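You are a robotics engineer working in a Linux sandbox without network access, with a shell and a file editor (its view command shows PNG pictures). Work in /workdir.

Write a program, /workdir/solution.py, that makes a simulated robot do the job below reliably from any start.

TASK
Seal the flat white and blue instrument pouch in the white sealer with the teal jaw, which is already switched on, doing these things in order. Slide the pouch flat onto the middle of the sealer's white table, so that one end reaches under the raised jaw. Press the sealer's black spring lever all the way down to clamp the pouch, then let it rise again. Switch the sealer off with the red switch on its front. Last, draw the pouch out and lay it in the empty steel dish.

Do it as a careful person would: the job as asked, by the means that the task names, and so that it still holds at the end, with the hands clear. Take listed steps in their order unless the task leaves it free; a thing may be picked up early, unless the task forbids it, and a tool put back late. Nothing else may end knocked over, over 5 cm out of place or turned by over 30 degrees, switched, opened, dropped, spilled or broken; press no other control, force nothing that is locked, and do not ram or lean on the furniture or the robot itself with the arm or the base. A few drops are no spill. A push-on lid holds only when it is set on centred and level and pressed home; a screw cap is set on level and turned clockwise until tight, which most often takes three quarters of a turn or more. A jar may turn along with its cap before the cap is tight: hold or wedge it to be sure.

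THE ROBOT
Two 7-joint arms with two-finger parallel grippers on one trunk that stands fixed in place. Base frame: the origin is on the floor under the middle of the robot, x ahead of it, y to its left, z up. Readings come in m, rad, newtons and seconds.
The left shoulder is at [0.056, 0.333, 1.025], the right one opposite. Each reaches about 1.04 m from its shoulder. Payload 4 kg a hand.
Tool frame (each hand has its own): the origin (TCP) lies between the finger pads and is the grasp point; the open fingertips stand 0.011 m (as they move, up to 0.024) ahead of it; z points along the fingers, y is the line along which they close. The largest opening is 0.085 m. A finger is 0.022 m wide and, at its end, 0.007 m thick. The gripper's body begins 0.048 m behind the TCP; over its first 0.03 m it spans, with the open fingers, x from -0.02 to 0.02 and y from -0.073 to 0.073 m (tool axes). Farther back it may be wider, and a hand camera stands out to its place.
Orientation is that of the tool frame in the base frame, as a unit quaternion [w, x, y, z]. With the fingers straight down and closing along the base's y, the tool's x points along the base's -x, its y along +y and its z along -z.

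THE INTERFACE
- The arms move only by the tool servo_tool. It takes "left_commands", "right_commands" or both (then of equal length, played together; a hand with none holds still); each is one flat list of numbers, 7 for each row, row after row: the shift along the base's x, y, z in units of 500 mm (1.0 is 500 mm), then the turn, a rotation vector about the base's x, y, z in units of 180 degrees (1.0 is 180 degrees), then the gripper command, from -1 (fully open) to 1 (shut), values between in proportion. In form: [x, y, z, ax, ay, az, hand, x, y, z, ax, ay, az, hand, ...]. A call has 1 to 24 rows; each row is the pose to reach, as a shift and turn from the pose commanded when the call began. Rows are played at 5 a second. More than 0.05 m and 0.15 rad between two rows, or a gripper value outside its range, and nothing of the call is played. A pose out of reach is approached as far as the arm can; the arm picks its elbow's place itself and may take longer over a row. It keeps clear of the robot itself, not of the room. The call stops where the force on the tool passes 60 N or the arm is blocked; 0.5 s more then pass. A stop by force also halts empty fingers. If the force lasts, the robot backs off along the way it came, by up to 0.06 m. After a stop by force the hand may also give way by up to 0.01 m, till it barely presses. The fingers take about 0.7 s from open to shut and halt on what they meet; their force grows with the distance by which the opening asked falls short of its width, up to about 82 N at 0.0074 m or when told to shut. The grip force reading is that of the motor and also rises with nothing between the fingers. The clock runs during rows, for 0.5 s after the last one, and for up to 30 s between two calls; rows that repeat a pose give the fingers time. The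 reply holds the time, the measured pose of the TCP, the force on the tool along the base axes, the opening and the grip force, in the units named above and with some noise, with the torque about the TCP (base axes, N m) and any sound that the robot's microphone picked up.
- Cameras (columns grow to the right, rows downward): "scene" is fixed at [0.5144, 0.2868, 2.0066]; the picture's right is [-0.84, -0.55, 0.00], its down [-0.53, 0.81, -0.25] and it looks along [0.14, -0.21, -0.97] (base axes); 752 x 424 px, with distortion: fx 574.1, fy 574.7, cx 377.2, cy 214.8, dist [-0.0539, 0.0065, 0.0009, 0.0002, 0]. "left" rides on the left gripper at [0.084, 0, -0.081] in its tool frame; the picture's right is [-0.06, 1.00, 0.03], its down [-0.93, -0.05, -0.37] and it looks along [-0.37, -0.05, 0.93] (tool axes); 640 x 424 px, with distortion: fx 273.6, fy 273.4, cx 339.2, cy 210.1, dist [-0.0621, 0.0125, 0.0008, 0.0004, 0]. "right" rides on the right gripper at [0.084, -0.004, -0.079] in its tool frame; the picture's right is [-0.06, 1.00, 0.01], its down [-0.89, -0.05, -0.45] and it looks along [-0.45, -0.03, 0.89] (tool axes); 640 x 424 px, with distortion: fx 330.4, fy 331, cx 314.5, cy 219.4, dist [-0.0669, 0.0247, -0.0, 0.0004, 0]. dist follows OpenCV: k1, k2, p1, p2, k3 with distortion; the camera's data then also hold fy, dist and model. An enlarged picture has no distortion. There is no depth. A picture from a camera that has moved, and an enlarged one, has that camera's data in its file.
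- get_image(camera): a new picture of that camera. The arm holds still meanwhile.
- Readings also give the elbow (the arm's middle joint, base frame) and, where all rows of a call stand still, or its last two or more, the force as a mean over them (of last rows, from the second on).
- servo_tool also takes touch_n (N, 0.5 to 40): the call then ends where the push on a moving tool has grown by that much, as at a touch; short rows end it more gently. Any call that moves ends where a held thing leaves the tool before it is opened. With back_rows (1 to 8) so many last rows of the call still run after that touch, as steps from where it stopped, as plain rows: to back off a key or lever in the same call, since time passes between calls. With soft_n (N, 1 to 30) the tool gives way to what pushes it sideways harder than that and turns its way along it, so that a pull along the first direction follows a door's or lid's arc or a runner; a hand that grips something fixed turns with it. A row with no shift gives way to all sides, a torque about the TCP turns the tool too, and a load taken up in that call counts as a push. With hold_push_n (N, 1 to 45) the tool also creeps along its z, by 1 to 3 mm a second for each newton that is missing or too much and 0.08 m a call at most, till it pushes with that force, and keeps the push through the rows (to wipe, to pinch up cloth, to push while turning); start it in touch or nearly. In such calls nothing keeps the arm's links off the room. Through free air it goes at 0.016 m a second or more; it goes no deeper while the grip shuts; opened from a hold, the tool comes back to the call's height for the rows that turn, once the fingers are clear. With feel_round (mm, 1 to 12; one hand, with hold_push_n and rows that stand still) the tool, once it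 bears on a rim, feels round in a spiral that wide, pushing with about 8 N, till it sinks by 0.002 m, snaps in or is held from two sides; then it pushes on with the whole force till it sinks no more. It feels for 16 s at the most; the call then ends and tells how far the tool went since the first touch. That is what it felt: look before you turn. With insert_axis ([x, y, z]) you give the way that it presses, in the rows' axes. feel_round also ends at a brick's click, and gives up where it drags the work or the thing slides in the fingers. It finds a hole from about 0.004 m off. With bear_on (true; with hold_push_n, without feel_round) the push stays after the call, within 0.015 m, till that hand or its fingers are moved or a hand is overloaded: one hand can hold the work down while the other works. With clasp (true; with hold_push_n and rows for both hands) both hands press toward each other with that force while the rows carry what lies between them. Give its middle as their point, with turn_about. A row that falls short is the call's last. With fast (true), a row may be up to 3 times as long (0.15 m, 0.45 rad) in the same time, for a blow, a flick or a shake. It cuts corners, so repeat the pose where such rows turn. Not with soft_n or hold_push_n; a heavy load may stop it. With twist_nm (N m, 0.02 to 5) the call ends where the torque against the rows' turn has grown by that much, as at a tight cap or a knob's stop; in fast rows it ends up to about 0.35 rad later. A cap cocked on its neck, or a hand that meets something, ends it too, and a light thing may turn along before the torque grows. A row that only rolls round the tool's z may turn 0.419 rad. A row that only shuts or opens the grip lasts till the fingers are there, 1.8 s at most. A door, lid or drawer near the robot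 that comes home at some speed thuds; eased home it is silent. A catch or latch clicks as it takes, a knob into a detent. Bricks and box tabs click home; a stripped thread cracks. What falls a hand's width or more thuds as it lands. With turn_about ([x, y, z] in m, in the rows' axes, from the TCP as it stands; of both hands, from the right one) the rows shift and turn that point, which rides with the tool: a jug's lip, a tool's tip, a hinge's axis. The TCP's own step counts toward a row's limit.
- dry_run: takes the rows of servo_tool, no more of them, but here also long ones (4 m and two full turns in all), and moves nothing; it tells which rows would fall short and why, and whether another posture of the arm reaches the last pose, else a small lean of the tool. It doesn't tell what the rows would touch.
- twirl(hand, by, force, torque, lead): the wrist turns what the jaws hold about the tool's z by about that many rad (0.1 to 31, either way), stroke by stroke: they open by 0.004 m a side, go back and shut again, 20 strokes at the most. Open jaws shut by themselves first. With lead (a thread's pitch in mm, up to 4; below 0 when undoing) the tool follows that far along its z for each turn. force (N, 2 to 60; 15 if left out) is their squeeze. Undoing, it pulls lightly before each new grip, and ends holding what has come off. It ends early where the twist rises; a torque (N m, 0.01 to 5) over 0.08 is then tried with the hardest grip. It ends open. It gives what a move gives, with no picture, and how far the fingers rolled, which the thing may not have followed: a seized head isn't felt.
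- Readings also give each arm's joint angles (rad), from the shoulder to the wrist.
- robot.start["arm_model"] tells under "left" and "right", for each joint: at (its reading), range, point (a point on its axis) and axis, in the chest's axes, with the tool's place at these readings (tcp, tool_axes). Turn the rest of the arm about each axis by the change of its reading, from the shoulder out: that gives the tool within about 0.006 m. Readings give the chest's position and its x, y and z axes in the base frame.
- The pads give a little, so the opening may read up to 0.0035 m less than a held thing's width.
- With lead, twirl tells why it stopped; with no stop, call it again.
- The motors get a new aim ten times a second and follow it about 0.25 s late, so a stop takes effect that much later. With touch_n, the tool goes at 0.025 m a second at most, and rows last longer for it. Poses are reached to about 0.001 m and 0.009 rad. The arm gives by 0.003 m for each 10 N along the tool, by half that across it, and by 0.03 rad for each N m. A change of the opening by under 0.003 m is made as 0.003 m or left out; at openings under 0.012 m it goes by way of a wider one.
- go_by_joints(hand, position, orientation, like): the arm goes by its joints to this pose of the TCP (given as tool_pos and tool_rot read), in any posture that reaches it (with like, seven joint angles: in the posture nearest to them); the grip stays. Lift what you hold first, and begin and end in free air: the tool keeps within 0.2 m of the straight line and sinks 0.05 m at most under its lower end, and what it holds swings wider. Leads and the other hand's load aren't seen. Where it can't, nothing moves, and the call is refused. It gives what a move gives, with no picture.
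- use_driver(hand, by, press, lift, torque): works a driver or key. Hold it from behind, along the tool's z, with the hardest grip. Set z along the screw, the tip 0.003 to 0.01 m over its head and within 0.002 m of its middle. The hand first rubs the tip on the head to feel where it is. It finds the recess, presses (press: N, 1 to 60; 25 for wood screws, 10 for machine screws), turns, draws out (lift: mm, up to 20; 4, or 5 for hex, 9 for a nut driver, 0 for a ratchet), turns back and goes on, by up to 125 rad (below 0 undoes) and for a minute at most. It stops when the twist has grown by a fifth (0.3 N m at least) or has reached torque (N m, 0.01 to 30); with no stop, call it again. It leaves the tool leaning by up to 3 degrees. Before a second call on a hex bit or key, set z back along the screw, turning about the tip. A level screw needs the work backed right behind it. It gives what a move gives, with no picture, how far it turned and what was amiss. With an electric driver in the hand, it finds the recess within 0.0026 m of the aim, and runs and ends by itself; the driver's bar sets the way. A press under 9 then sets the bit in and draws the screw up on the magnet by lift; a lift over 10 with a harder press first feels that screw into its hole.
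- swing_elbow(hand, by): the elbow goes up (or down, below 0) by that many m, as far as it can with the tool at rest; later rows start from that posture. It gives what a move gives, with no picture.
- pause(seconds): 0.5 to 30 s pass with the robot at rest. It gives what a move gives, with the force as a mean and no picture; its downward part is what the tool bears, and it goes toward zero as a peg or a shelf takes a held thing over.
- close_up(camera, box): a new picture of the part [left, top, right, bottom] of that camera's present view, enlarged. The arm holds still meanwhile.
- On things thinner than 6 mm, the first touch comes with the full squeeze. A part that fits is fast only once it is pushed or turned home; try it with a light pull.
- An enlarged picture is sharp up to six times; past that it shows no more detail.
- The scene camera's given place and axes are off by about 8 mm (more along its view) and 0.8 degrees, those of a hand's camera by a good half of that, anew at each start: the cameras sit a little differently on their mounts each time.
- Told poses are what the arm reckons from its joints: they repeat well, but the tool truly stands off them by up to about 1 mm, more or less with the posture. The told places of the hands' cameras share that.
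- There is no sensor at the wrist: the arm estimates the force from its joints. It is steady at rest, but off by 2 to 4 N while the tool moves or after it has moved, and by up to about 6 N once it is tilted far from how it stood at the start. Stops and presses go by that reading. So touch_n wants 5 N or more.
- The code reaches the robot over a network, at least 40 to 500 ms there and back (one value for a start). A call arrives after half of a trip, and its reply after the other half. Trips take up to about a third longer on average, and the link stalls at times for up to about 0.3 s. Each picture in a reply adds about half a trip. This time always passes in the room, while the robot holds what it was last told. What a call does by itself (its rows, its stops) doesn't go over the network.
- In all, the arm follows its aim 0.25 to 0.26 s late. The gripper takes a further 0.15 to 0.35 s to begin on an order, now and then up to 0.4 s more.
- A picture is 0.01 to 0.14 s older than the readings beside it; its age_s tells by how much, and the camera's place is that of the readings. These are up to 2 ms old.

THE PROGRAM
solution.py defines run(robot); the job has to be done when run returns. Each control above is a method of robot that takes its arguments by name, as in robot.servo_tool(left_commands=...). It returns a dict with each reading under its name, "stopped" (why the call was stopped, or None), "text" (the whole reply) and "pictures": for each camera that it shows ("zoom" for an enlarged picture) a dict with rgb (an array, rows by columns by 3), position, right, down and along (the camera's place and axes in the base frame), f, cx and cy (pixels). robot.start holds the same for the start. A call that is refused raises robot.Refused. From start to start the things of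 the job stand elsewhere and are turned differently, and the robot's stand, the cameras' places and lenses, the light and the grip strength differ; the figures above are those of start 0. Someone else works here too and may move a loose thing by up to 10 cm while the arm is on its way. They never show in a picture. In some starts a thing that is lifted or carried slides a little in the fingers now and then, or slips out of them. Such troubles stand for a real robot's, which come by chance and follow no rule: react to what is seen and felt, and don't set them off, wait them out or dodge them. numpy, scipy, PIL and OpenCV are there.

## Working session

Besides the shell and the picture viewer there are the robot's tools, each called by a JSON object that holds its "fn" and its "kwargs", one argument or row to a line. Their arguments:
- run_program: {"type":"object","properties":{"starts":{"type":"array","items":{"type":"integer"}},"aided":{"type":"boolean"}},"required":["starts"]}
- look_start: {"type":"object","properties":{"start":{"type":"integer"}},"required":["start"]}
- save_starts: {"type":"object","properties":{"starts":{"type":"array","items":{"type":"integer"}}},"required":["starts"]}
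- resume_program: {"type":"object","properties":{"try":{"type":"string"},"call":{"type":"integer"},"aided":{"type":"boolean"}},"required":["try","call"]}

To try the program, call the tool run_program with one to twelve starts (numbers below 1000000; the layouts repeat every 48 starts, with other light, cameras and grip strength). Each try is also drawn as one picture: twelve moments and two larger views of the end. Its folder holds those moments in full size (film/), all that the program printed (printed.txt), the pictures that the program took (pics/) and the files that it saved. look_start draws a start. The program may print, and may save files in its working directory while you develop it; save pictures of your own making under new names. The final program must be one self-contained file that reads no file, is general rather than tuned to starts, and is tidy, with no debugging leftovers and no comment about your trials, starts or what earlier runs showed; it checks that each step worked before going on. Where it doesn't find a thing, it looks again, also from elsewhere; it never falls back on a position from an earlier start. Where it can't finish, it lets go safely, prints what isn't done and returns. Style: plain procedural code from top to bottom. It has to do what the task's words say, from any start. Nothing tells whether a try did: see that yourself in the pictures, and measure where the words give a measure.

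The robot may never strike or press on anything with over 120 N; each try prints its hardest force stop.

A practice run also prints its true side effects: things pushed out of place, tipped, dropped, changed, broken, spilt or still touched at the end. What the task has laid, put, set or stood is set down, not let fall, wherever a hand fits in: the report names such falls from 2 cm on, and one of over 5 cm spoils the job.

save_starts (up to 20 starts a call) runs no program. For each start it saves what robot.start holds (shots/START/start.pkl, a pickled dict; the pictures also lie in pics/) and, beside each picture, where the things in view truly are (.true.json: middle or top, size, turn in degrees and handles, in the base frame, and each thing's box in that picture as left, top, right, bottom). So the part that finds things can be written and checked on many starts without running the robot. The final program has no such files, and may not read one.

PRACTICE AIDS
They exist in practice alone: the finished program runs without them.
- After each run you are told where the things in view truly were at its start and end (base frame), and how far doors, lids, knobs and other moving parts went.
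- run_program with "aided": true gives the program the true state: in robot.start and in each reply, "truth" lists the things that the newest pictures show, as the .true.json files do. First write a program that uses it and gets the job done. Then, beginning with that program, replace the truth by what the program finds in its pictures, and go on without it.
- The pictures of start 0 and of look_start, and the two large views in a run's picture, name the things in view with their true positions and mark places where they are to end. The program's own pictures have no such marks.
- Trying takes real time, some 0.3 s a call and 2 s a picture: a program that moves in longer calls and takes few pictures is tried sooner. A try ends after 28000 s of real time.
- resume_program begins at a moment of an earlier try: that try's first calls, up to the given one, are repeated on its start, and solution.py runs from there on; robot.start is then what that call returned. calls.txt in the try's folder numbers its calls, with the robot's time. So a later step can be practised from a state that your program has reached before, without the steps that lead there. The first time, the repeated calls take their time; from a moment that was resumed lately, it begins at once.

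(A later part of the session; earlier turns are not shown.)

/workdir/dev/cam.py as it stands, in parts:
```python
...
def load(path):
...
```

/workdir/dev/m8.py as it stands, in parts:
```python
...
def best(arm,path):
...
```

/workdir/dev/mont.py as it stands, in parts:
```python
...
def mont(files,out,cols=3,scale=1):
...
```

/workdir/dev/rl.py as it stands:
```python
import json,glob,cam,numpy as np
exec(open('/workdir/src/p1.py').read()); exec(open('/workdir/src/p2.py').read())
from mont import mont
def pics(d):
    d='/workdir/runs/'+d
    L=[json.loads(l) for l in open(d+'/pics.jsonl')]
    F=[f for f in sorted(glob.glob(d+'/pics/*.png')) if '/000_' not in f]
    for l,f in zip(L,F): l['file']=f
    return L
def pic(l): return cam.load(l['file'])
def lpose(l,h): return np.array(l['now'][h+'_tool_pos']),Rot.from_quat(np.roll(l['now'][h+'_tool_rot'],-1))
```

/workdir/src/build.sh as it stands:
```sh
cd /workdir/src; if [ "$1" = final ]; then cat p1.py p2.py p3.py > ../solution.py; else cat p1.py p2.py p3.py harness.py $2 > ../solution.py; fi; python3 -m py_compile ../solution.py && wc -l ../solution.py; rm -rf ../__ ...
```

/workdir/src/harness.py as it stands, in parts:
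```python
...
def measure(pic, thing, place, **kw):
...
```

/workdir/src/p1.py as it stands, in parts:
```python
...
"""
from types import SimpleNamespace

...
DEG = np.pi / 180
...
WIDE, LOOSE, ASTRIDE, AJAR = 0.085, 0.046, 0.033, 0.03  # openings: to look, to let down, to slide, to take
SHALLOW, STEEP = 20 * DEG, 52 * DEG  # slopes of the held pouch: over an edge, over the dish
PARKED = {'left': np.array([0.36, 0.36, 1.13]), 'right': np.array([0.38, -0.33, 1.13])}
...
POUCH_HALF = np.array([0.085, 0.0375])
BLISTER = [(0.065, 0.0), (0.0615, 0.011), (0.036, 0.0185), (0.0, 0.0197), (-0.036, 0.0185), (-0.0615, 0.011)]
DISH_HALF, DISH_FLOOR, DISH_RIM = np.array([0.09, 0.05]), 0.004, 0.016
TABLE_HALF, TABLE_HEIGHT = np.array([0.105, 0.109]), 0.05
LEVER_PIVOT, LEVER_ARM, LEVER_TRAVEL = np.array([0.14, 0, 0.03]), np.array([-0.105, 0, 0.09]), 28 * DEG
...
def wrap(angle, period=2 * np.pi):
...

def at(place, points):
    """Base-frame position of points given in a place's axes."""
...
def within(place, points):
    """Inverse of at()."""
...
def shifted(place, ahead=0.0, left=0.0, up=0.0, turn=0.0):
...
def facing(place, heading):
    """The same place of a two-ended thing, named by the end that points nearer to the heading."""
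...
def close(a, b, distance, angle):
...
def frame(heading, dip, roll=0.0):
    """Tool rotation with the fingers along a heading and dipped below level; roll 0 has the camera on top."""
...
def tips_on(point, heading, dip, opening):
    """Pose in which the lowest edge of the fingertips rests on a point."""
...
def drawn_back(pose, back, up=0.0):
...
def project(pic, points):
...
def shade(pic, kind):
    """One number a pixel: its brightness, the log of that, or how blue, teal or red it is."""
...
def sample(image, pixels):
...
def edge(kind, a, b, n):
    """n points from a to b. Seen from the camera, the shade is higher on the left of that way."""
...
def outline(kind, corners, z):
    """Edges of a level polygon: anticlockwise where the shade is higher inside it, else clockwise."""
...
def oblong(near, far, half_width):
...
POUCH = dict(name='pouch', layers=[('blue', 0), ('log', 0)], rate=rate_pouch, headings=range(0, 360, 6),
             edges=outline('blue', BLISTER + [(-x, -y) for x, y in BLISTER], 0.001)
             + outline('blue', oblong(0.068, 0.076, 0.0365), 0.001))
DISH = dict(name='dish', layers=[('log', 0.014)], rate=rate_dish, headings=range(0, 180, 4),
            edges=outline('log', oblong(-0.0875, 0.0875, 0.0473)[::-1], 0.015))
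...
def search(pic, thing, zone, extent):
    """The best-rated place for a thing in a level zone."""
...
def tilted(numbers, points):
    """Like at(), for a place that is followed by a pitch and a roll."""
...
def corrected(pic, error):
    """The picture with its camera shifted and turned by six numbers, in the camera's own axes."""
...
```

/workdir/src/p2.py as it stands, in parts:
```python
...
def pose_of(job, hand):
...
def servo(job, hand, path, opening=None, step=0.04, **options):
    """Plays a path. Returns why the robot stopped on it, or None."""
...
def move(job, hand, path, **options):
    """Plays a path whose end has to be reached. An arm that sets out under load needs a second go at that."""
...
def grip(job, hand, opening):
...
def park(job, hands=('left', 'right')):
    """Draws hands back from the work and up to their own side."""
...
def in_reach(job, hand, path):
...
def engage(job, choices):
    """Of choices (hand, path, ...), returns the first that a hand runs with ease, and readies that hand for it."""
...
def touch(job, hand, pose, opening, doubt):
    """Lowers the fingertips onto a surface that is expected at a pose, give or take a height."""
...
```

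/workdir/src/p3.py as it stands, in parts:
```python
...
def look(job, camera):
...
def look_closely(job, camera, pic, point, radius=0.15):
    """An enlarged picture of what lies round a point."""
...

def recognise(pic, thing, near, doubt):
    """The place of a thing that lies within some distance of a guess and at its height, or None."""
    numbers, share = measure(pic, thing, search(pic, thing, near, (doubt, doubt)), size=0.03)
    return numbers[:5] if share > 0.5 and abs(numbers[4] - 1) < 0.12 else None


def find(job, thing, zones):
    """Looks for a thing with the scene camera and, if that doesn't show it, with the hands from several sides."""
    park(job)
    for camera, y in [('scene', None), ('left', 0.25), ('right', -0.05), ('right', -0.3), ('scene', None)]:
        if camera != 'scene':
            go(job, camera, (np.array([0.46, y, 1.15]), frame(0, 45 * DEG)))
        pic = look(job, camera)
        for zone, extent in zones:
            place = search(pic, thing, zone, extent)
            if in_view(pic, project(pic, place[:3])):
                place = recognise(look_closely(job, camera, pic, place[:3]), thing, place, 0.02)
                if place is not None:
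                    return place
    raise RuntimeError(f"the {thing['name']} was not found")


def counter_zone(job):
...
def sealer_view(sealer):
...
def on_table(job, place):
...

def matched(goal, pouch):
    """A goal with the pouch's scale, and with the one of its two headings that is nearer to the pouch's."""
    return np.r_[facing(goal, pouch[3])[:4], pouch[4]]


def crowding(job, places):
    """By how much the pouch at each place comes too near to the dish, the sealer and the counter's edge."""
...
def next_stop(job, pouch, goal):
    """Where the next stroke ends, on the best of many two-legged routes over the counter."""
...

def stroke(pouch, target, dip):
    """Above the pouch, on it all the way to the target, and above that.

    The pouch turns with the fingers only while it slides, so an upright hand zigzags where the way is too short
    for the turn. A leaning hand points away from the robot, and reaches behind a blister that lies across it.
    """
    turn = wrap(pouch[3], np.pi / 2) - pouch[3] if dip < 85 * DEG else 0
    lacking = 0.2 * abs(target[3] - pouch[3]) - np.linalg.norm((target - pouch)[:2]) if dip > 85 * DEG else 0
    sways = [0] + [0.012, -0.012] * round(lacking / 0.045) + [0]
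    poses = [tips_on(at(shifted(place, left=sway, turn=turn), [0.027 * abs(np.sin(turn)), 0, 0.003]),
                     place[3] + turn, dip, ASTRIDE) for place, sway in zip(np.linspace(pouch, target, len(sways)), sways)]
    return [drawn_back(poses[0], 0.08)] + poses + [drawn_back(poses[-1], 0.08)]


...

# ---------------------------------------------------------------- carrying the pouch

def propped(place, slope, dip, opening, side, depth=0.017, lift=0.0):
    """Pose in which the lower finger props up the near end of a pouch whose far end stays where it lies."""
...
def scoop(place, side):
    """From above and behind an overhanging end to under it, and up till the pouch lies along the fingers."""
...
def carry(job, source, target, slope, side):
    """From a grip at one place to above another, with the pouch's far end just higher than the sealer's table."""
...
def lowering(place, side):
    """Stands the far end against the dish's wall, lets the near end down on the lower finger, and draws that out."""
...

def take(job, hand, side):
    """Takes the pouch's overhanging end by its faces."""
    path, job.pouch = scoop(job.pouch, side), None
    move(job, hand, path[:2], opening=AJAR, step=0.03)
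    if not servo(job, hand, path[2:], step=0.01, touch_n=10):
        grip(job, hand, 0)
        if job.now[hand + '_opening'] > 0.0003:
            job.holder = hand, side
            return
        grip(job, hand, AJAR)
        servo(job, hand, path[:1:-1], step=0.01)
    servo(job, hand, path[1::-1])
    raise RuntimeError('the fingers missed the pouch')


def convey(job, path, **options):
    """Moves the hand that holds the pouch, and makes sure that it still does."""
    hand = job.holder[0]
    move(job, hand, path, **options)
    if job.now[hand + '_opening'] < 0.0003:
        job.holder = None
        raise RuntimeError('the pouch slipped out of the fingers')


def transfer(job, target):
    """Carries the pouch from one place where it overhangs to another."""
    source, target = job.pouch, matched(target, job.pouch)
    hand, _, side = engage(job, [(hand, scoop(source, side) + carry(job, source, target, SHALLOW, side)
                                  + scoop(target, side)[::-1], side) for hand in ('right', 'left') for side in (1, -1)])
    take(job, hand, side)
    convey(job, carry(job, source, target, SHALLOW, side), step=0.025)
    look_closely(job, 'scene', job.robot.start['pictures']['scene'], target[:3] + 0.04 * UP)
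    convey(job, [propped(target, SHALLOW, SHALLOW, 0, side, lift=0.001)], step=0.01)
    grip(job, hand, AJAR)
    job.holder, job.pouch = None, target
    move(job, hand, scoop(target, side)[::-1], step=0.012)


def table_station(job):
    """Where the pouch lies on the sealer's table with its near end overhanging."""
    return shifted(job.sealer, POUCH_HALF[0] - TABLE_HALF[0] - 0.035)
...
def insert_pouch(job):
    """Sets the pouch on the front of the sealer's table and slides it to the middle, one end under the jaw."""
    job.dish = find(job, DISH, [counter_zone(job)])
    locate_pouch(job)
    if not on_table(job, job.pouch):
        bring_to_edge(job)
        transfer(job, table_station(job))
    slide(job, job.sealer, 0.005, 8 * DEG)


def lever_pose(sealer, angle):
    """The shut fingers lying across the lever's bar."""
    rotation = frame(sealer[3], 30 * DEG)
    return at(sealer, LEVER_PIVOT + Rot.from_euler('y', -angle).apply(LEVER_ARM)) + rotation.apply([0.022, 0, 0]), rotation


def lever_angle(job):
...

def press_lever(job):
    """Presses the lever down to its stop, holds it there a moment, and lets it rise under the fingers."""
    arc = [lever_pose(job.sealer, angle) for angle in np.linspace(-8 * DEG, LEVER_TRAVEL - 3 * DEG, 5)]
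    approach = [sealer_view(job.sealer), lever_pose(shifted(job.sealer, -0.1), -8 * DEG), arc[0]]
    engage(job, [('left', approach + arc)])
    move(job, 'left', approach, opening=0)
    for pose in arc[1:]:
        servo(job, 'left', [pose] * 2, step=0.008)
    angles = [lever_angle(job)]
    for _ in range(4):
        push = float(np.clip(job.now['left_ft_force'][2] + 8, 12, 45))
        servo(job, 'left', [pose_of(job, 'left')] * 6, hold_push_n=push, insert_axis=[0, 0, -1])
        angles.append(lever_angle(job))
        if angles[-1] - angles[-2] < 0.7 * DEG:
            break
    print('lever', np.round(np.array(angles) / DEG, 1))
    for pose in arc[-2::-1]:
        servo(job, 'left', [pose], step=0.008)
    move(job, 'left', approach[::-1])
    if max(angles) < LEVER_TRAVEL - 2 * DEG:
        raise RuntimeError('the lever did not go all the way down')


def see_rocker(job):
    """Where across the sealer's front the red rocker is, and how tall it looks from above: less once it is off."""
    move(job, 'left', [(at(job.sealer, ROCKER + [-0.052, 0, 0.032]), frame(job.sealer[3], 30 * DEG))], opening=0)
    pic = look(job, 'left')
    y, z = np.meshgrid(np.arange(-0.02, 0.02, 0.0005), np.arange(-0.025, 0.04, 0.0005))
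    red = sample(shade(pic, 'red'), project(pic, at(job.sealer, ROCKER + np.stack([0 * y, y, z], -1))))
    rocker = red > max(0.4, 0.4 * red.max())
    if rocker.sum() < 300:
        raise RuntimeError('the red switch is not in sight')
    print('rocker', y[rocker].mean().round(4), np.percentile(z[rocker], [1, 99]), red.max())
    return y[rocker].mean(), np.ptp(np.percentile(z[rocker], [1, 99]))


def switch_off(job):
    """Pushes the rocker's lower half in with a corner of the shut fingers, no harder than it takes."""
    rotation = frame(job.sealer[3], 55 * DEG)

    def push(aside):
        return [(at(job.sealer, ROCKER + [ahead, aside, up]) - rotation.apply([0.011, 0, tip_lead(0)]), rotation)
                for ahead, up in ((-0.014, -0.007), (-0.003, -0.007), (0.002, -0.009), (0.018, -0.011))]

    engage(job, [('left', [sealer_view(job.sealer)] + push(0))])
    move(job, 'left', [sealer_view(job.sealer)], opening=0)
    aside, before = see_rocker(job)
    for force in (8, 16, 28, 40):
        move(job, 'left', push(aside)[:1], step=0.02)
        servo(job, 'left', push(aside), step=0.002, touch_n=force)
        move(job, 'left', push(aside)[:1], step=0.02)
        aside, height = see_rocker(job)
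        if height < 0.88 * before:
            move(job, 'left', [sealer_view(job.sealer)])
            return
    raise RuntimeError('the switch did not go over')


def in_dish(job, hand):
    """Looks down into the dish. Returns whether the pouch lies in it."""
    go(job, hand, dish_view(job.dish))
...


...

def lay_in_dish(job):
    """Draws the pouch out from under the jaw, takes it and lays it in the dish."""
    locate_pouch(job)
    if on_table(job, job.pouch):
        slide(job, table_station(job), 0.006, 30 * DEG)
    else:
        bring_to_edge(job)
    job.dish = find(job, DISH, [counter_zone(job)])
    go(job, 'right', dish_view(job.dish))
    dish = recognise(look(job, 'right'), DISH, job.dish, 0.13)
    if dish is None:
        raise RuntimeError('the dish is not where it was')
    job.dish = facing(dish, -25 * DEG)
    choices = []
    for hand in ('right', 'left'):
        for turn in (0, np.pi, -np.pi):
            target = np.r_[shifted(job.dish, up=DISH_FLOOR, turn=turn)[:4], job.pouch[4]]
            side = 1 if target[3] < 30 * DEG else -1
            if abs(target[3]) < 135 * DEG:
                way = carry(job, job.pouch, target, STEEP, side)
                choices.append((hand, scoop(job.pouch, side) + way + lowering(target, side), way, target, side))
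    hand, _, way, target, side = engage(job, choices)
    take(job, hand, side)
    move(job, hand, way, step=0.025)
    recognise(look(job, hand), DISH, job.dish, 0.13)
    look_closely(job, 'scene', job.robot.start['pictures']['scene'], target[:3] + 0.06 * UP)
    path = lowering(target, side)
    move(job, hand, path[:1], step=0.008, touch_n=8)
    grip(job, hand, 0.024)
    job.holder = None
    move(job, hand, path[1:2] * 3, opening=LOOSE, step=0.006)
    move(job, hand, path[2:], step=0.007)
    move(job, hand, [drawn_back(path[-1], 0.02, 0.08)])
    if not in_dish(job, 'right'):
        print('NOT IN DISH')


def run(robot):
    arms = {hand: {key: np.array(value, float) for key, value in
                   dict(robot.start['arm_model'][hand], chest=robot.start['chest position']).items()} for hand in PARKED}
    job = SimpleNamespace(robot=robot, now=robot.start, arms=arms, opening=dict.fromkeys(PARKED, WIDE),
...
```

```bash
cd /workdir/dev; cat > m10.py <<'EOF'
from rl import *
import re,pickle,os
def mounts(r):
    M={'scene':np.zeros(6)}; last=None; best={}
    for l in open(f'/workdir/runs/{r}/log.txt'):
        m=re.search(r'get_image (left|right)',l)
        if m: last=m.group(1)
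        if 'MOUNT' in l:
            v=[float(x) for x in re.findall(r'-?\d+\.\d*',l)]
            if v[6]>best.get(last,0): best[last]=v[6]; M[last]=np.r_[np.array(v[:3])/1000,np.array(v[3:6])*DEG]
    return M
def data(runs,key='slide'):
    out=[]
    for r in runs:
        M=mounts(r); seen=set()
        for l in pics(r):
            if l['cam']!='scene' and (key in l['where'] or 'in_dish/look' in l['where'] and l['cam']=='right'):
                t=l['truth']['instrument pouch']
                if t['tilt']>10 or tuple(t['centre']) in seen: continue
                seen.add(tuple(t['centre']))
                p=corrected(pic(l),M[l['cam']]); P=np.array(t['centre'][:2]+[t['centre'][2]-.0047,(t['yaw']+90)*DEG,1])
                g=search(p,POUCH,P,(.01,.01)); P=facing(P,g[3]); out.append((r,l['n'],l['where'],p,P,t['tilt']))
    return out
def model(sh=.0365,x0=.068,x1=.076,gy=0,gx=0,z=.001):
    B=[(x+gx*np.sign(x)*(abs(x)>.05),y+gy*(y>0)) for x,y in BLISTER]
    return dict(POUCH,edges=outline('blue', B + [(-x, -y) for x, y in B], z)+ outline('blue', oblong(x0,x1,sh), 0.001))
if __name__=='__main__':
    D=data(['014_start0','014_start1','014_start3','014_start6','011_start31'])
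    pickle.dump(D,open('/tmp/D.pkl','wb'))
    # residual per edge point
    kinds, points, ahead = [np.array(c) for c in zip(*POUCH['edges'])]
    R=[]
    for r,n,w,p,P,tl in D:
        v,k=measure(p,POUCH,P,height=.02,tilt=.2)
        print(r[4:],n,w[:26],'z %.1f pitch %.1f roll %.1f share %.2f'%((v[2]-P[2])*1000,v[5]/DEG,v[6]/DEG,k),tl) if n%2 else 0
        v,k=measure(p,POUCH,P)
        if k<.9 or tl: continue
        d=(ahead-points)*1000; nrm=np.c_[d[:,1],-d[:,0],0*d[:,0]]; s=np.arange(-.002,.00201,.0001)
        L=at(v[:5],points[:,None]+s[:,None]*nrm[:,None]); val=sample(shade(p,'blue'),project(p,L)); g=np.maximum(val[:,:-6]-val[:,6:],0)**3+1e-12
        R.append(g@s[3:-3]/g.sum(1)*1000)
    R=np.median(R,0); d=np.round((ahead-points)*1000,3); idx=np.r_[0,1+np.where(np.abs(np.diff(d,axis=0)).sum(1)>.005)[0],len(d)]
    for a,b in zip(idx,idx[1:]): print((points[a:b].mean(0)[:2]*1000).round(),R[a:b].round(2)[[0,-1]])
EOF
python3 m10.py
```

```text
start0 31 insert_pouch/bring_to_edge z -0.5 pitch 1.5 roll -1.5 share 1.00 0
start0 45 insert_pouch/bring_to_edge z -1.2 pitch 1.5 roll -1.6 share 1.00 0
start0 93 insert_pouch/slide/look z -0.8 pitch -0.2 roll -0.1 share 1.00 0
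start0 107 insert_pouch/slide/look z -1.2 pitch -0.5 roll -0.1 share 1.00 0
start0 145 lay_in_dish/slide/look z -1.2 pitch 0.2 roll -0.0 share 0.98 0
start0 159 lay_in_dish/slide/look z -1.1 pitch -0.1 roll -0.1 share 1.00 0
start0 191 lay_in_dish/in_dish/look z 3.4 pitch 7.7 roll 0.5 share 1.00 4
start1 37 insert_pouch/bring_to_edge z 0.7 pitch 0.5 roll 0.9 share 1.00 0
start1 51 insert_pouch/bring_to_edge z 0.6 pitch 0.5 roll 0.5 share 1.00 0
start1 61 insert_pouch/bring_to_edge z 1.4 pitch 1.0 roll 0.5 share 1.00 0
start1 75 insert_pouch/bring_to_edge z 1.3 pitch 0.8 roll 1.1 share 1.00 0
start1 101 insert_pouch/slide/look z 1.3 pitch -39.4 roll -15.4 share 0.70 0
start3 41 insert_pouch/bring_to_edge z 0.2 pitch 0.4 roll -0.6 share 1.00 0
start3 55 insert_pouch/bring_to_edge z -0.1 pitch 0.2 roll -0.0 share 1.00 0
start3 65 insert_pouch/bring_to_edge z 0.2 pitch 0.3 roll 0.3 share 1.00 0
start3 89 insert_pouch/slide/look z 0.7 pitch -1.2 roll -0.0 share 1.00 0
start3 153 lay_in_dish/in_dish/look z 2.4 pitch 4.3 roll 0.0 share 1.00 0
start6 31 insert_pouch/bring_to_edge z 0.4 pitch 0.3 roll 1.1 share 1.00 0
start6 83 insert_pouch/slide/look z 0.1 pitch -0.2 roll 0.3 share 1.00 0
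start6 97 insert_pouch/slide/look z -0.4 pitch -0.5 roll 0.1 share 1.00 0
start6 137 lay_in_dish/slide/look z -0.6 pitch -0.6 roll 0.4 share 1.00 0
start31 33 insert_pouch/bring_to_edge z 0.6 pitch -0.0 roll -0.1 share 1.00 0
start31 51 insert_pouch/bring_to_edge z -0.4 pitch -0.1 roll 1.9 share 0.99 0
start31 61 insert_pouch/bring_to_edge z 0.2 pitch 0.2 roll 2.1 share 0.99 0
start31 79 insert_pouch/slide/look z -0.8 pitch -1.0 roll -2.6 share 0.98 0
start31 93 insert_pouch/slide/look z -0.3 pitch 0.2 roll 0.0 share 1.00 0
[63.  5.] [0.31 0.28]
[49. 15.] [-0.14 -0.01]
[18. 19.] [-0.   -0.03]
[-18.  19.] [-0.01  0.08]
[-49.  15.] [-0.02 -0.07]
[-63.   5.] [0.12 0.31]
[-63.  -5.] [0.3  0.13]
[-49. -15.] [-0.16  0.01]
[-18. -19.] [ 0.1  -0.01]
[ 18. -19.] [-0.04  0.  ]
[ 49. -15.] [-0.05 -0.13]
[63. -5.] [0.26 0.33]
[ 72. -36.] [-0.56 -0.52]
[76. -0.] [-0.5  -0.42]
[72. 36.] [-0.58 -0.59]
[68.  0.] [-0.73 -0.71]
```

```bash
cd /workdir/dev; cat > m11.py <<'EOF'
from m10 import *
D=pickle.load(open('/tmp/D.pkl','rb'))
for kw in [dict(),dict(sh=.036,x0=.0685,x1=.0755),dict(sh=.0356,x0=.0685,x1=.0755),dict(sh=.036,x0=.0685,x1=.0755,gx=.0003)]:
    M=model(**kw); A=[];B=[]
    for r,n,w,p,P,tl in D:
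        v,k=measure(p,M,P,height=.02,tilt=.2)
        if k>.9: (B if 'in_dish/look' in w and 'slide' not in w else A).append([(v[2]-P[2])*1000,v[5]/DEG-tl,v[6]/DEG])
    print(kw,np.mean(A,0).round(1),np.abs(A).max(0).round(1),np.round(B,1).tolist())
r,n,w,p,P,tl=[d for d in D if d[0]=='014_start3'][-1]
im=p['rgb'][:,:,::-1].copy(); v,k=measure(p,POUCH,P); pts=project(p,at(v[:5],np.array([e[1] for e in POUCH['edges']])))
x0,y0=(pts.min(0)-15).astype(int); x1,y1=(pts.max(0)+15).astype(int)
a=cv2.resize(im[y0:y1,x0:x1],None,fx=3,fy=3,interpolation=cv2.INTER_CUBIC); b=cv2.cvtColor(cv2.resize(np.uint8(np.clip(shade(p,'blue')*200+40,0,255))[y0:y1,x0:x1],None,fx=3,fy=3),cv2.COLOR_GRAY2BGR)
for q in pts: cv2.circle(b,tuple(((q-[x0,y0]+.5)*3).astype(int).tolist()),1,(0,0,255),-1)
mont([a,b],'/workdir/view/a.png',2)
EOF
python3 m11.py
```

```text
{} [-0.2  0.1  0.1] [2.1 1.8 2.6] [[3.4, 3.7, 0.5], [2.4, 4.3, 0.0], [0.4, 3.6, -0.2]]
{'sh': 0.036, 'x0': 0.0685, 'x1': 0.0755} [-0.1 -0.4 -0.1] [2.2 1.5 2.1] [[2.5, 0.7, 0.6], [1.7, 1.6, -0.1], [0.3, 2.0, -0.2]]
{'sh': 0.0356, 'x0': 0.0685, 'x1': 0.0755} [ 0.1 -0.6 -0.1] [2.1 1.6 2. ] [[2.1, -0.8, 0.6], [1.3, 0.2, -0.1], [0.1, 0.9, 0.4]]
{'sh': 0.036, 'x0': 0.0685, 'x1': 0.0755, 'gx': 0.0003} [-0.2 -0.3 -0.1] [2.3 1.3 2. ] [[2.0, 0.4, 0.6], [1.3, 1.4, -0.0], [-0.2, 1.6, 0.1]]
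```

View /workdir/view/a.png

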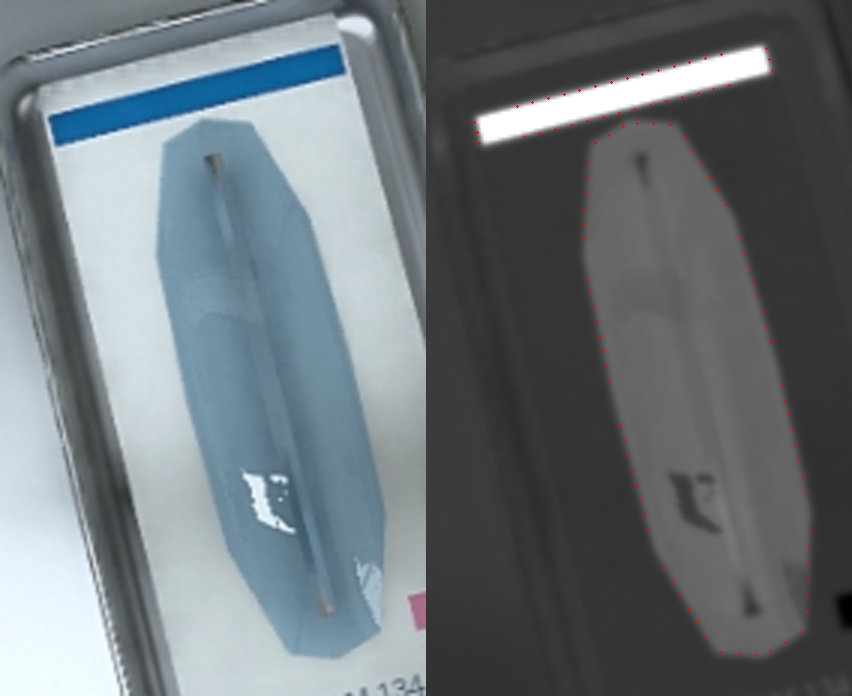

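```bash
cd /workdir/src; python3 - <<'EOF'
p1=open('p1.py').read()
p1=p1.replace("oblong(0.068, 0.076, 0.0365)","oblong(0.0685, 0.0755, 0.0358)")
p1=p1.replace("[(0.065, 0.0), (0.0615, 0.011), (0.036, 0.0185), (0.0, 0.0197), (-0.036, 0.0185), (-0.0615, 0.011)]","[(0.0653, 0.0), (0.0618, 0.011), (0.036, 0.0185), (0.0, 0.0197), (-0.036, 0.0185), (-0.0618, 0.011)]")
p1=p1.replace("from types import","from contextlib import suppress\nfrom types import")
open('p1.py','w').write(p1)

p3=open('p3.py').read()
a=p3.index('def recognise('); b=p3.index('def find(')
p3=p3[:a]+'''def recognise(pic, thing, near, doubt):
    """The place of a thing that lies within some distance of a guess, or None. The pouch may lean on something."""
    guess = search(pic, thing, near, (doubt, doubt))
    flat, share = measure(pic, thing, guess, size=0.03)
    if thing is POUCH and (share < 0.8 or abs(flat[4] - 1) > 0.08):
        leaning, better = measure(pic, thing, guess, height=0.03, tilt=0.4)
        if better > 0.85:
            return leaning[:5]
    return flat[:5] if share > 0.5 and abs(flat[4] - 1) < 0.12 else None


'''+p3[b:]

a=p3.index('def matched(')
p3=p3[:a]+'''def over_dish(job, place):
    return bool((np.abs(within(job.dish, place[:3])[:2]) < DISH_HALF).all())


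def grounded(job, place):
    """A place at the height of the sealer's table or of the counter, whichever lies under it."""
    return np.r_[place[:2], job.sealer[2] if on_table(job, place) else job.edge[2], place[3:]]


'''+p3[a:]

a=p3.index('def stroke(')
p3=p3[:a]+'''def stroke(pouch, target, dip, turn):
    """Above the pouch, on it all the way to a little past the target, as the arm gives, and above that.

    The pouch turns with the fingers only while it slides, so an upright hand zigzags where the way is too short
    for the turn. A hand that is turned across the pouch reaches behind the blister.
    """
    way = np.linalg.norm((target - pouch)[:2])
    target = target + (target - pouch) * [1, 1, 0, 0, 0] * 0.004 / max(way, 0.002)
    lacking = 0.2 * abs(target[3] - pouch[3]) - way if dip > 85 * DEG else 0
    sways = [0] + [0.012, -0.012] * round(lacking / 0.045) + [0]
    places = [shifted(place, left=sway, turn=turn) for place, sway in zip(np.linspace(pouch, target, len(sways)), sways)]
    poses = [tips_on(at(place, [0.027 * abs(np.sin(turn)), 0, 0.003]), place[3], dip, ASTRIDE) for place in places]
    back = 0.07 + 0.07 * np.cos(dip)
    return [drawn_back(poses[0], back)] + poses + [drawn_back(poses[-1], back)]


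def ready_stroke(job, pouch, target):
    """Brings an open hand above the pouch, upright where it reaches so. Returns the hand, its dip and its turn."""
    along, foremost = [wrap(pouch[3], period) - pouch[3] for period in (np.pi, np.pi / 2)]
    if on_table(job, target):
        styles = [(35 * DEG, along)]
    else:
        styles = [(90 * DEG, 0), (55 * DEG, along if over_dish(job, target) else foremost), (55 * DEG, foremost)]
    hands = ('left', 'right') if pouch[1] > -0.05 else ('right', 'left')
    hand, path, style = engage(job, [(hand, stroke(pouch, target, *style), style) for style in styles for hand in hands])
    move(job, hand, path[:1], opening=WIDE)
    return hand, style


def drag(job, hand, path, push):
    """Sets two fingertips astride the blister, where they wedge, and runs a stroke while pressing so many newtons."""
    push = max(2.0, push + job.now[hand + '_ft_force'][2])
    touch(job, hand, path[1], ASTRIDE, 0.014)
    rise = pose_of(job, hand)[0][2] - path[1][0][2]
    servo(job, hand, [drawn_back(pose, 0, rise) for pose in path[1:2] + path[1:-1]], step=0.006,
          hold_push_n=push, insert_axis=[0, 0, -1])
    servo(job, hand, [drawn_back(pose_of(job, hand), 0, 0.022)])


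def slide(job, goal, distance, angle):
    """Slides the pouch in strokes till it is seen within a distance and an angle of a place."""
    for _ in range(16):
        pouch, job.pouch = job.pouch, None
        goal = matched(goal, pouch)
        target = goal if on_table(job, goal) else grounded(job, next_stop(job, pouch, goal))
        hand, style = ready_stroke(job, pouch, target)
        seen = recognise(look(job, hand), POUCH, grounded(job, pouch), 0.13)
        if seen is None:
            raise RuntimeError('the pouch is not where it was')
        job.pouch = facing(seen, pouch[3])
        if close(job.pouch, goal, distance, angle):
            return
        if close(job.pouch, pouch, 0.035, 20 * DEG):
            drag(job, hand, stroke(job.pouch, target, *style), 7)
            job.pouch = target
    raise RuntimeError('the pouch does not slide to its place')


def table_station(job, turn=0.0):
    """Where the pouch lies on the sealer's table with its near end overhanging."""
    return shifted(shifted(job.sealer, -TABLE_HALF[0] - 0.035, turn=turn), POUCH_HALF[0])


def counter_station(job):
    """Where the pouch overhangs the counter's front edge, with room behind it to turn."""
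    spots = np.array([[shifted(job.edge, 0.1, y - job.edge[1], turn=turn) for turn in np.arange(0, 3.1, 0.4)]
                      for y in np.arange(0.06, 0.3, 0.02)])
    station = shifted(spots[(crowding(job, spots).max(1) + 0.1 * spots[:, 0, 1]).argmin(), 0], -0.065)
    station[3] = np.clip(3 * (station[1] - 0.1), job.edge[3], 0.5)
    return station


def bring_to_edge(job):
    """Slides the pouch till its near end overhangs the front of what it lies on."""
    if on_table(job, job.pouch):
        station = table_station(job, np.clip(wrap(job.pouch[3] - job.sealer[3], np.pi), -0.4, 0.4))
    else:
        station = counter_station(job)
        job.pouch = facing(job.pouch, -60 * DEG)
        if not close(job.pouch, station, 0.03, 15 * DEG):
            slide(job, shifted(station, 0.065), 0.025, 20 * DEG)
    slide(job, station, 0.007, 12 * DEG)
    job.pouch = facing(job.pouch, station[3])


def locate_pouch(job):
    if job.pouch is None:
        job.pouch = grounded(job, find(job, POUCH, [counter_zone(job), (shifted(job.sealer, -0.04), (0.07, 0.11))]))
    job.pouch = facing(job.pouch, job.sealer[3])


'''+p3[p3.index('# ---------------------------------------------------------------- carrying'):p3.index('def take(')]+'''def take(job, hand, side):
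    """Takes the pouch's overhanging end by its faces."""
    path, job.pouch = scoop(job.pouch, side), None
    move(job, hand, path[:2], opening=AJAR, step=0.03)
    if not servo(job, hand, path[2:], step=0.01, touch_n=10):
        grip(job, hand, 0)
        if job.now[hand + '_opening'] > 0.0003:
            job.held = SimpleNamespace(hand=hand, scoop=path, way=path[-1:])
            return
        grip(job, hand, AJAR)
        servo(job, hand, path[:1:-1], step=0.01)
    servo(job, hand, path[1::-1])
    raise RuntimeError('the fingers missed the pouch')


def convey(job, path, step):
    """Carries the pouch along a path, and makes sure at each pose that it is still between the fingers."""
    for pose in path:
        move(job, job.held.hand, [pose], step=step)
        job.held.way.append(pose)
        if job.now[job.held.hand + '_opening'] < 0.0003:
            job.held = None
            raise RuntimeError('the pouch slipped out of the fingers')


def release(job, way_out):
    hand, job.held = job.held.hand, None
    grip(job, hand, AJAR)
    servo(job, hand, way_out, step=0.012)


def transfer(job, target):
    """Carries the pouch from one place where it overhangs to another."""
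    source, target = job.pouch, matched(target, job.pouch)
    hand, _, side = engage(job, [(hand, scoop(source, side) + carry(job, source, target, SHALLOW, side)
                                  + scoop(target, side)[::-1], side) for hand in ('right', 'left') for side in (1, -1)])
    take(job, hand, side)
    convey(job, carry(job, source, target, SHALLOW, side), 0.025)
    convey(job, [propped(target, SHALLOW, SHALLOW, 0, side, lift=0.002)], 0.01)
    release(job, scoop(target, side)[::-1])
    job.pouch = target


def dish_floor(job, heading, scale):
    return np.r_[facing(shifted(job.dish, up=DISH_FLOOR), heading)[:4], scale]


def ways_to_dish(job):
    """Choices (hand, path, target, side) for taking the pouch into the dish, the camera turned toward the robot."""
    choices = []
    for hand in ('right', 'left'):
        for heading in facing(job.dish, -25 * DEG)[3] + np.array([0, np.pi, -np.pi]):
            target = dish_floor(job, heading, job.pouch[4])
            choices += [(hand, scoop(job.pouch, side) + carry(job, job.pouch, target, STEEP, side) + lowering(target, side),
                         target, side) for side in (1, -1) if -135 * DEG < side * heading < 30 * DEG]
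    return choices


def aim_at_dish(job, target, side):
    """Looks at the dish from above it, pouch in hand, till two looks in a row agree. Returns the pouch's place."""
    misses = [(-0.03, 0), (0, 0.03), (0, -0.03)]
    for _ in range(6):
        dish = recognise(look(job, job.held.hand), DISH, job.dish, 0.13)
        if dish is None and not misses:
            break
        if dish is None:
            spot = shifted(target, *misses.pop(0))
        else:
            job.dish = dish
            before, target = target, dish_floor(job, target[3], target[4])
            spot = target
            if close(target, before, 0.004, 2 * DEG):
                return target
        convey(job, carry(job, spot, spot, STEEP, side)[-1:], 0.02)
    raise RuntimeError('the dish is not clear in the hand camera')


def let_down(job, path):
    hand = job.held.hand
    if not in_reach(job, hand, path):
        raise RuntimeError('the arm does not reach into the dish')
    convey(job, [drawn_back(path[0], 0, 0.018)], 0.01)
    servo(job, hand, path[:2], step=0.004, touch_n=6)
    grip(job, hand, 0.024)
    job.held = None
    servo(job, hand, path[2:3] * 3, LOOSE, step=0.006)
    servo(job, hand, path[3:], step=0.006, touch_n=12)
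    servo(job, hand, [drawn_back(pose_of(job, hand), 0.03), drawn_back(pose_of(job, hand), 0.03, 0.07)], step=0.02)


def see_into_dish(job, scale):
    """Finds the dish and the pouch on it. Returns whether the pouch lies flat on the dish's floor."""
    view = job.dish[:3] + [-0.05, 0, 0.12], frame(0, 65 * DEG)
    hand, _ = engage(job, [(hand, [view]) for hand in ('right', 'left')])
    move(job, hand, [view], opening=WIDE)
    pic, job.pouch = look(job, hand), None
    dish, clear = max((measure(pic, DISH, guess) for guess in (job.dish, search(pic, DISH, job.dish, (0.13, 0.13)))),
                      key=lambda found: found[1])
    if clear > 0.5:
        job.dish = dish[:5]
    guess = search(pic, POUCH, shifted(dish_floor(job, 0, scale), up=0.005), (0.1, 0.1))
    pouch, share = measure(look_closely(job, hand, pic, guess[:3], 0.12), POUCH,
                           measure(pic, POUCH, guess, height=0.02)[0][:5], height=0.02, tilt=0.2)
    if share < 0.6 or not over_dish(job, pouch):
        raise RuntimeError('the pouch is not in the dish')
    job.pouch = facing(pouch[:5], -60 * DEG)
    sides = within(job.dish, tilted(pouch, np.vstack([np.eye(3), -np.eye(3)]) * np.r_[POUCH_HALF, 0]))
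    print('sides', (sides[[0, 3, 1, 4], 2] * 1000).round(), (sides[2, :2] * 1000).round(), round(clear, 2))
    return clear > 0.5 and (np.abs(sides) < np.r_[DISH_HALF + 0.002, (DISH_FLOOR + DISH_RIM) / 2]).all()


def stand_clear(job):
    """Takes a pouch that is still held back to where it lay, or else straight down, and parks both hands."""
    with suppress(job.robot.Refused):
        if job.held:
            hand, way_out = job.held.hand, job.held.scoop[::-1]
            if servo(job, hand, job.held.way[::-1], step=0.02) or servo(job, hand, way_out[:1]):
                servo(job, hand, [drawn_back(pose_of(job, hand), 0, -0.1)], step=0.005, touch_n=8)
                way_out = [drawn_back(pose_of(job, hand), 0.04, -0.02)]
            release(job, way_out)
        park(job)


# ---------------------------------------------------------------- the steps

def insert_pouch(job):
    """Sets the pouch square on the front of the sealer's table and slides it to the middle, one end under the jaw."""
    job.dish = find(job, DISH, [counter_zone(job)])
    locate_pouch(job)
    if not (on_table(job, job.pouch) and close(job.pouch, job.sealer, np.inf, 6 * DEG)):
        bring_to_edge(job)
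        transfer(job, table_station(job))
    slide(job, job.sealer, 0.005, 6 * DEG)


'''+p3[p3.index('def lever_pose('):p3.index('def press_lever(')]+'''def press_lever(job):
    """Presses the lever down till more force takes it no farther, and lets it rise under the fingers."""
    arc = [lever_pose(job.sealer, angle) for angle in np.linspace(-8 * DEG, LEVER_TRAVEL - 3 * DEG, 5)]
    approach = [sealer_view(job.sealer), lever_pose(shifted(job.sealer, -0.1), -8 * DEG), arc[0]]
    engage(job, [('left', approach + arc)])
    move(job, 'left', approach, opening=0)
    for pose in arc[1:]:
        servo(job, 'left', [pose] * 2, step=0.008)
    deepest, home = lever_angle(job), False
    for push in range(int(np.clip(job.now['left_ft_force'][2] + 7, 10, 35)), 46, 5):
        servo(job, 'left', [pose_of(job, 'left')] * 10, hold_push_n=push, insert_axis=[0, 0, -1])
        print('lever', push, round(deepest / DEG, 1), round(lever_angle(job) / DEG, 1), job.now.get('heard'), (job.now['stopped'] or '')[:50])
        home = deepest > LEVER_TRAVEL - 3 * DEG and lever_angle(job) < deepest + 0.5 * DEG
        deepest = max(deepest, lever_angle(job))
        if home or deepest > LEVER_TRAVEL + 6 * DEG:
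            break
    for pose in arc[-2::-1]:
        servo(job, 'left', [pose], step=0.008)
    move(job, 'left', approach[::-1])
    if not home:
        raise RuntimeError('the lever did not come to its stop')


def seal_pouch(job):
    insert_pouch(job)
    press_lever(job)
    pouch, job.pouch = job.pouch, None
    hand, _ = ready_stroke(job, pouch, pouch)
    job.pouch = recognise(look(job, hand), POUCH, pouch, 0.13)
    if job.pouch is None or not close(job.pouch, job.sealer, 0.012, 10 * DEG):
        raise RuntimeError('the pouch did not stay under the jaw')


'''+p3[p3.index('def see_rocker('):p3.index('def in_dish(')]+'''def lay_in_dish(job):
    """Draws the pouch out from under the jaw, lays it in the dish, and nudges it in if it rests on the rim."""
    locate_pouch(job)
    if not over_dish(job, job.pouch):
        bring_to_edge(job)
        job.dish, job.pouch_scale = find(job, DISH, [counter_zone(job)]), job.pouch[4]
        try:
            hand, _, target, side = engage(job, ways_to_dish(job))
        except RuntimeError:
            transfer(job, counter_station(job))
            bring_to_edge(job)
            hand, _, target, side = engage(job, ways_to_dish(job))
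        way = carry(job, job.pouch, target, STEEP, side)
        take(job, hand, side)
        convey(job, way, 0.025)
        let_down(job, lowering(aim_at_dish(job, target, side), side))
    for _ in range(6):
        if see_into_dish(job, job.pouch_scale):
            return
        target = matched(np.r_[job.dish[:2], job.pouch[2], job.dish[3:]], job.pouch)
        hand, style = ready_stroke(job, job.pouch, target)
        drag(job, hand, stroke(job.pouch, target, *style), 4)
    raise RuntimeError("the pouch still rests on the dish's rim")


def attempt(job, step):
    """Runs a step till it has checked out, standing clear after each mishap. Returns whether it did."""
    for _ in range(6):
        try:
            step(job)
            return True
        except (RuntimeError, job.robot.Refused) as trouble:
            print(f'{step.__name__}: {trouble}')
            stand_clear(job)
    return False


def run(robot):
    arms = {hand: {key: np.array(value, float) for key, value in
                   dict(robot.start['arm_model'][hand], chest=robot.start['chest position']).items()} for hand in PARKED}
    job = SimpleNamespace(robot=robot, now=robot.start, arms=arms, opening=dict.fromkeys(PARKED, WIDE),
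                          mounts=dict.fromkeys(['left', 'right', 'scene'], np.zeros(6)), pouch=None, held=None)
    steps = [(survey, 'measuring the sealer'), (seal_pouch, 'sealing the pouch'),
             (switch_off, 'switching the sealer off'), (lay_in_dish, 'laying the pouch in the dish')]
    while steps and attempt(job, steps[0][0]):
        steps.pop(0)
    stand_clear(job)
    if steps:
        print('Not done:', ', '.join(name for _, name in steps))
'''
p3=p3.replace("""    aside, before = see_rocker(job)
""","""    aside, _ = see_rocker(job)
""").replace("if height < 0.88 * before:","if height < 0.03:")
p3=p3.replace("job.dish, job.pouch_scale = find(job, DISH, [counter_zone(job)]), job.pouch[4]","job.dish = find(job, DISH, [counter_zone(job)])")
p3=p3.replace("""        raise RuntimeError('the pouch did not stay under the jaw')
""","""        raise RuntimeError('the pouch did not stay under the jaw')
    job.pouch_scale = job.pouch[4]
""")
p3=p3.replace("def dish_floor(job, heading, scale):","def dish_floor(job, heading):").replace("heading)[:4], scale]","heading)[:4], job.pouch_scale]")
p3=p3.replace("dish_floor(job, heading, job.pouch[4])","dish_floor(job, heading)").replace("dish_floor(job, target[3], target[4])","dish_floor(job, target[3])").replace("dish_floor(job, 0, scale)","dish_floor(job, 0)")
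p3=p3.replace("see_into_dish(job, scale)","see_into_dish(job)").replace("see_into_dish(job, job.pouch_scale)","see_into_dish(job)")
open('p3.py','w').write(p3)
EOF
sh build.sh
```

```text
1026 ../solution.py
```

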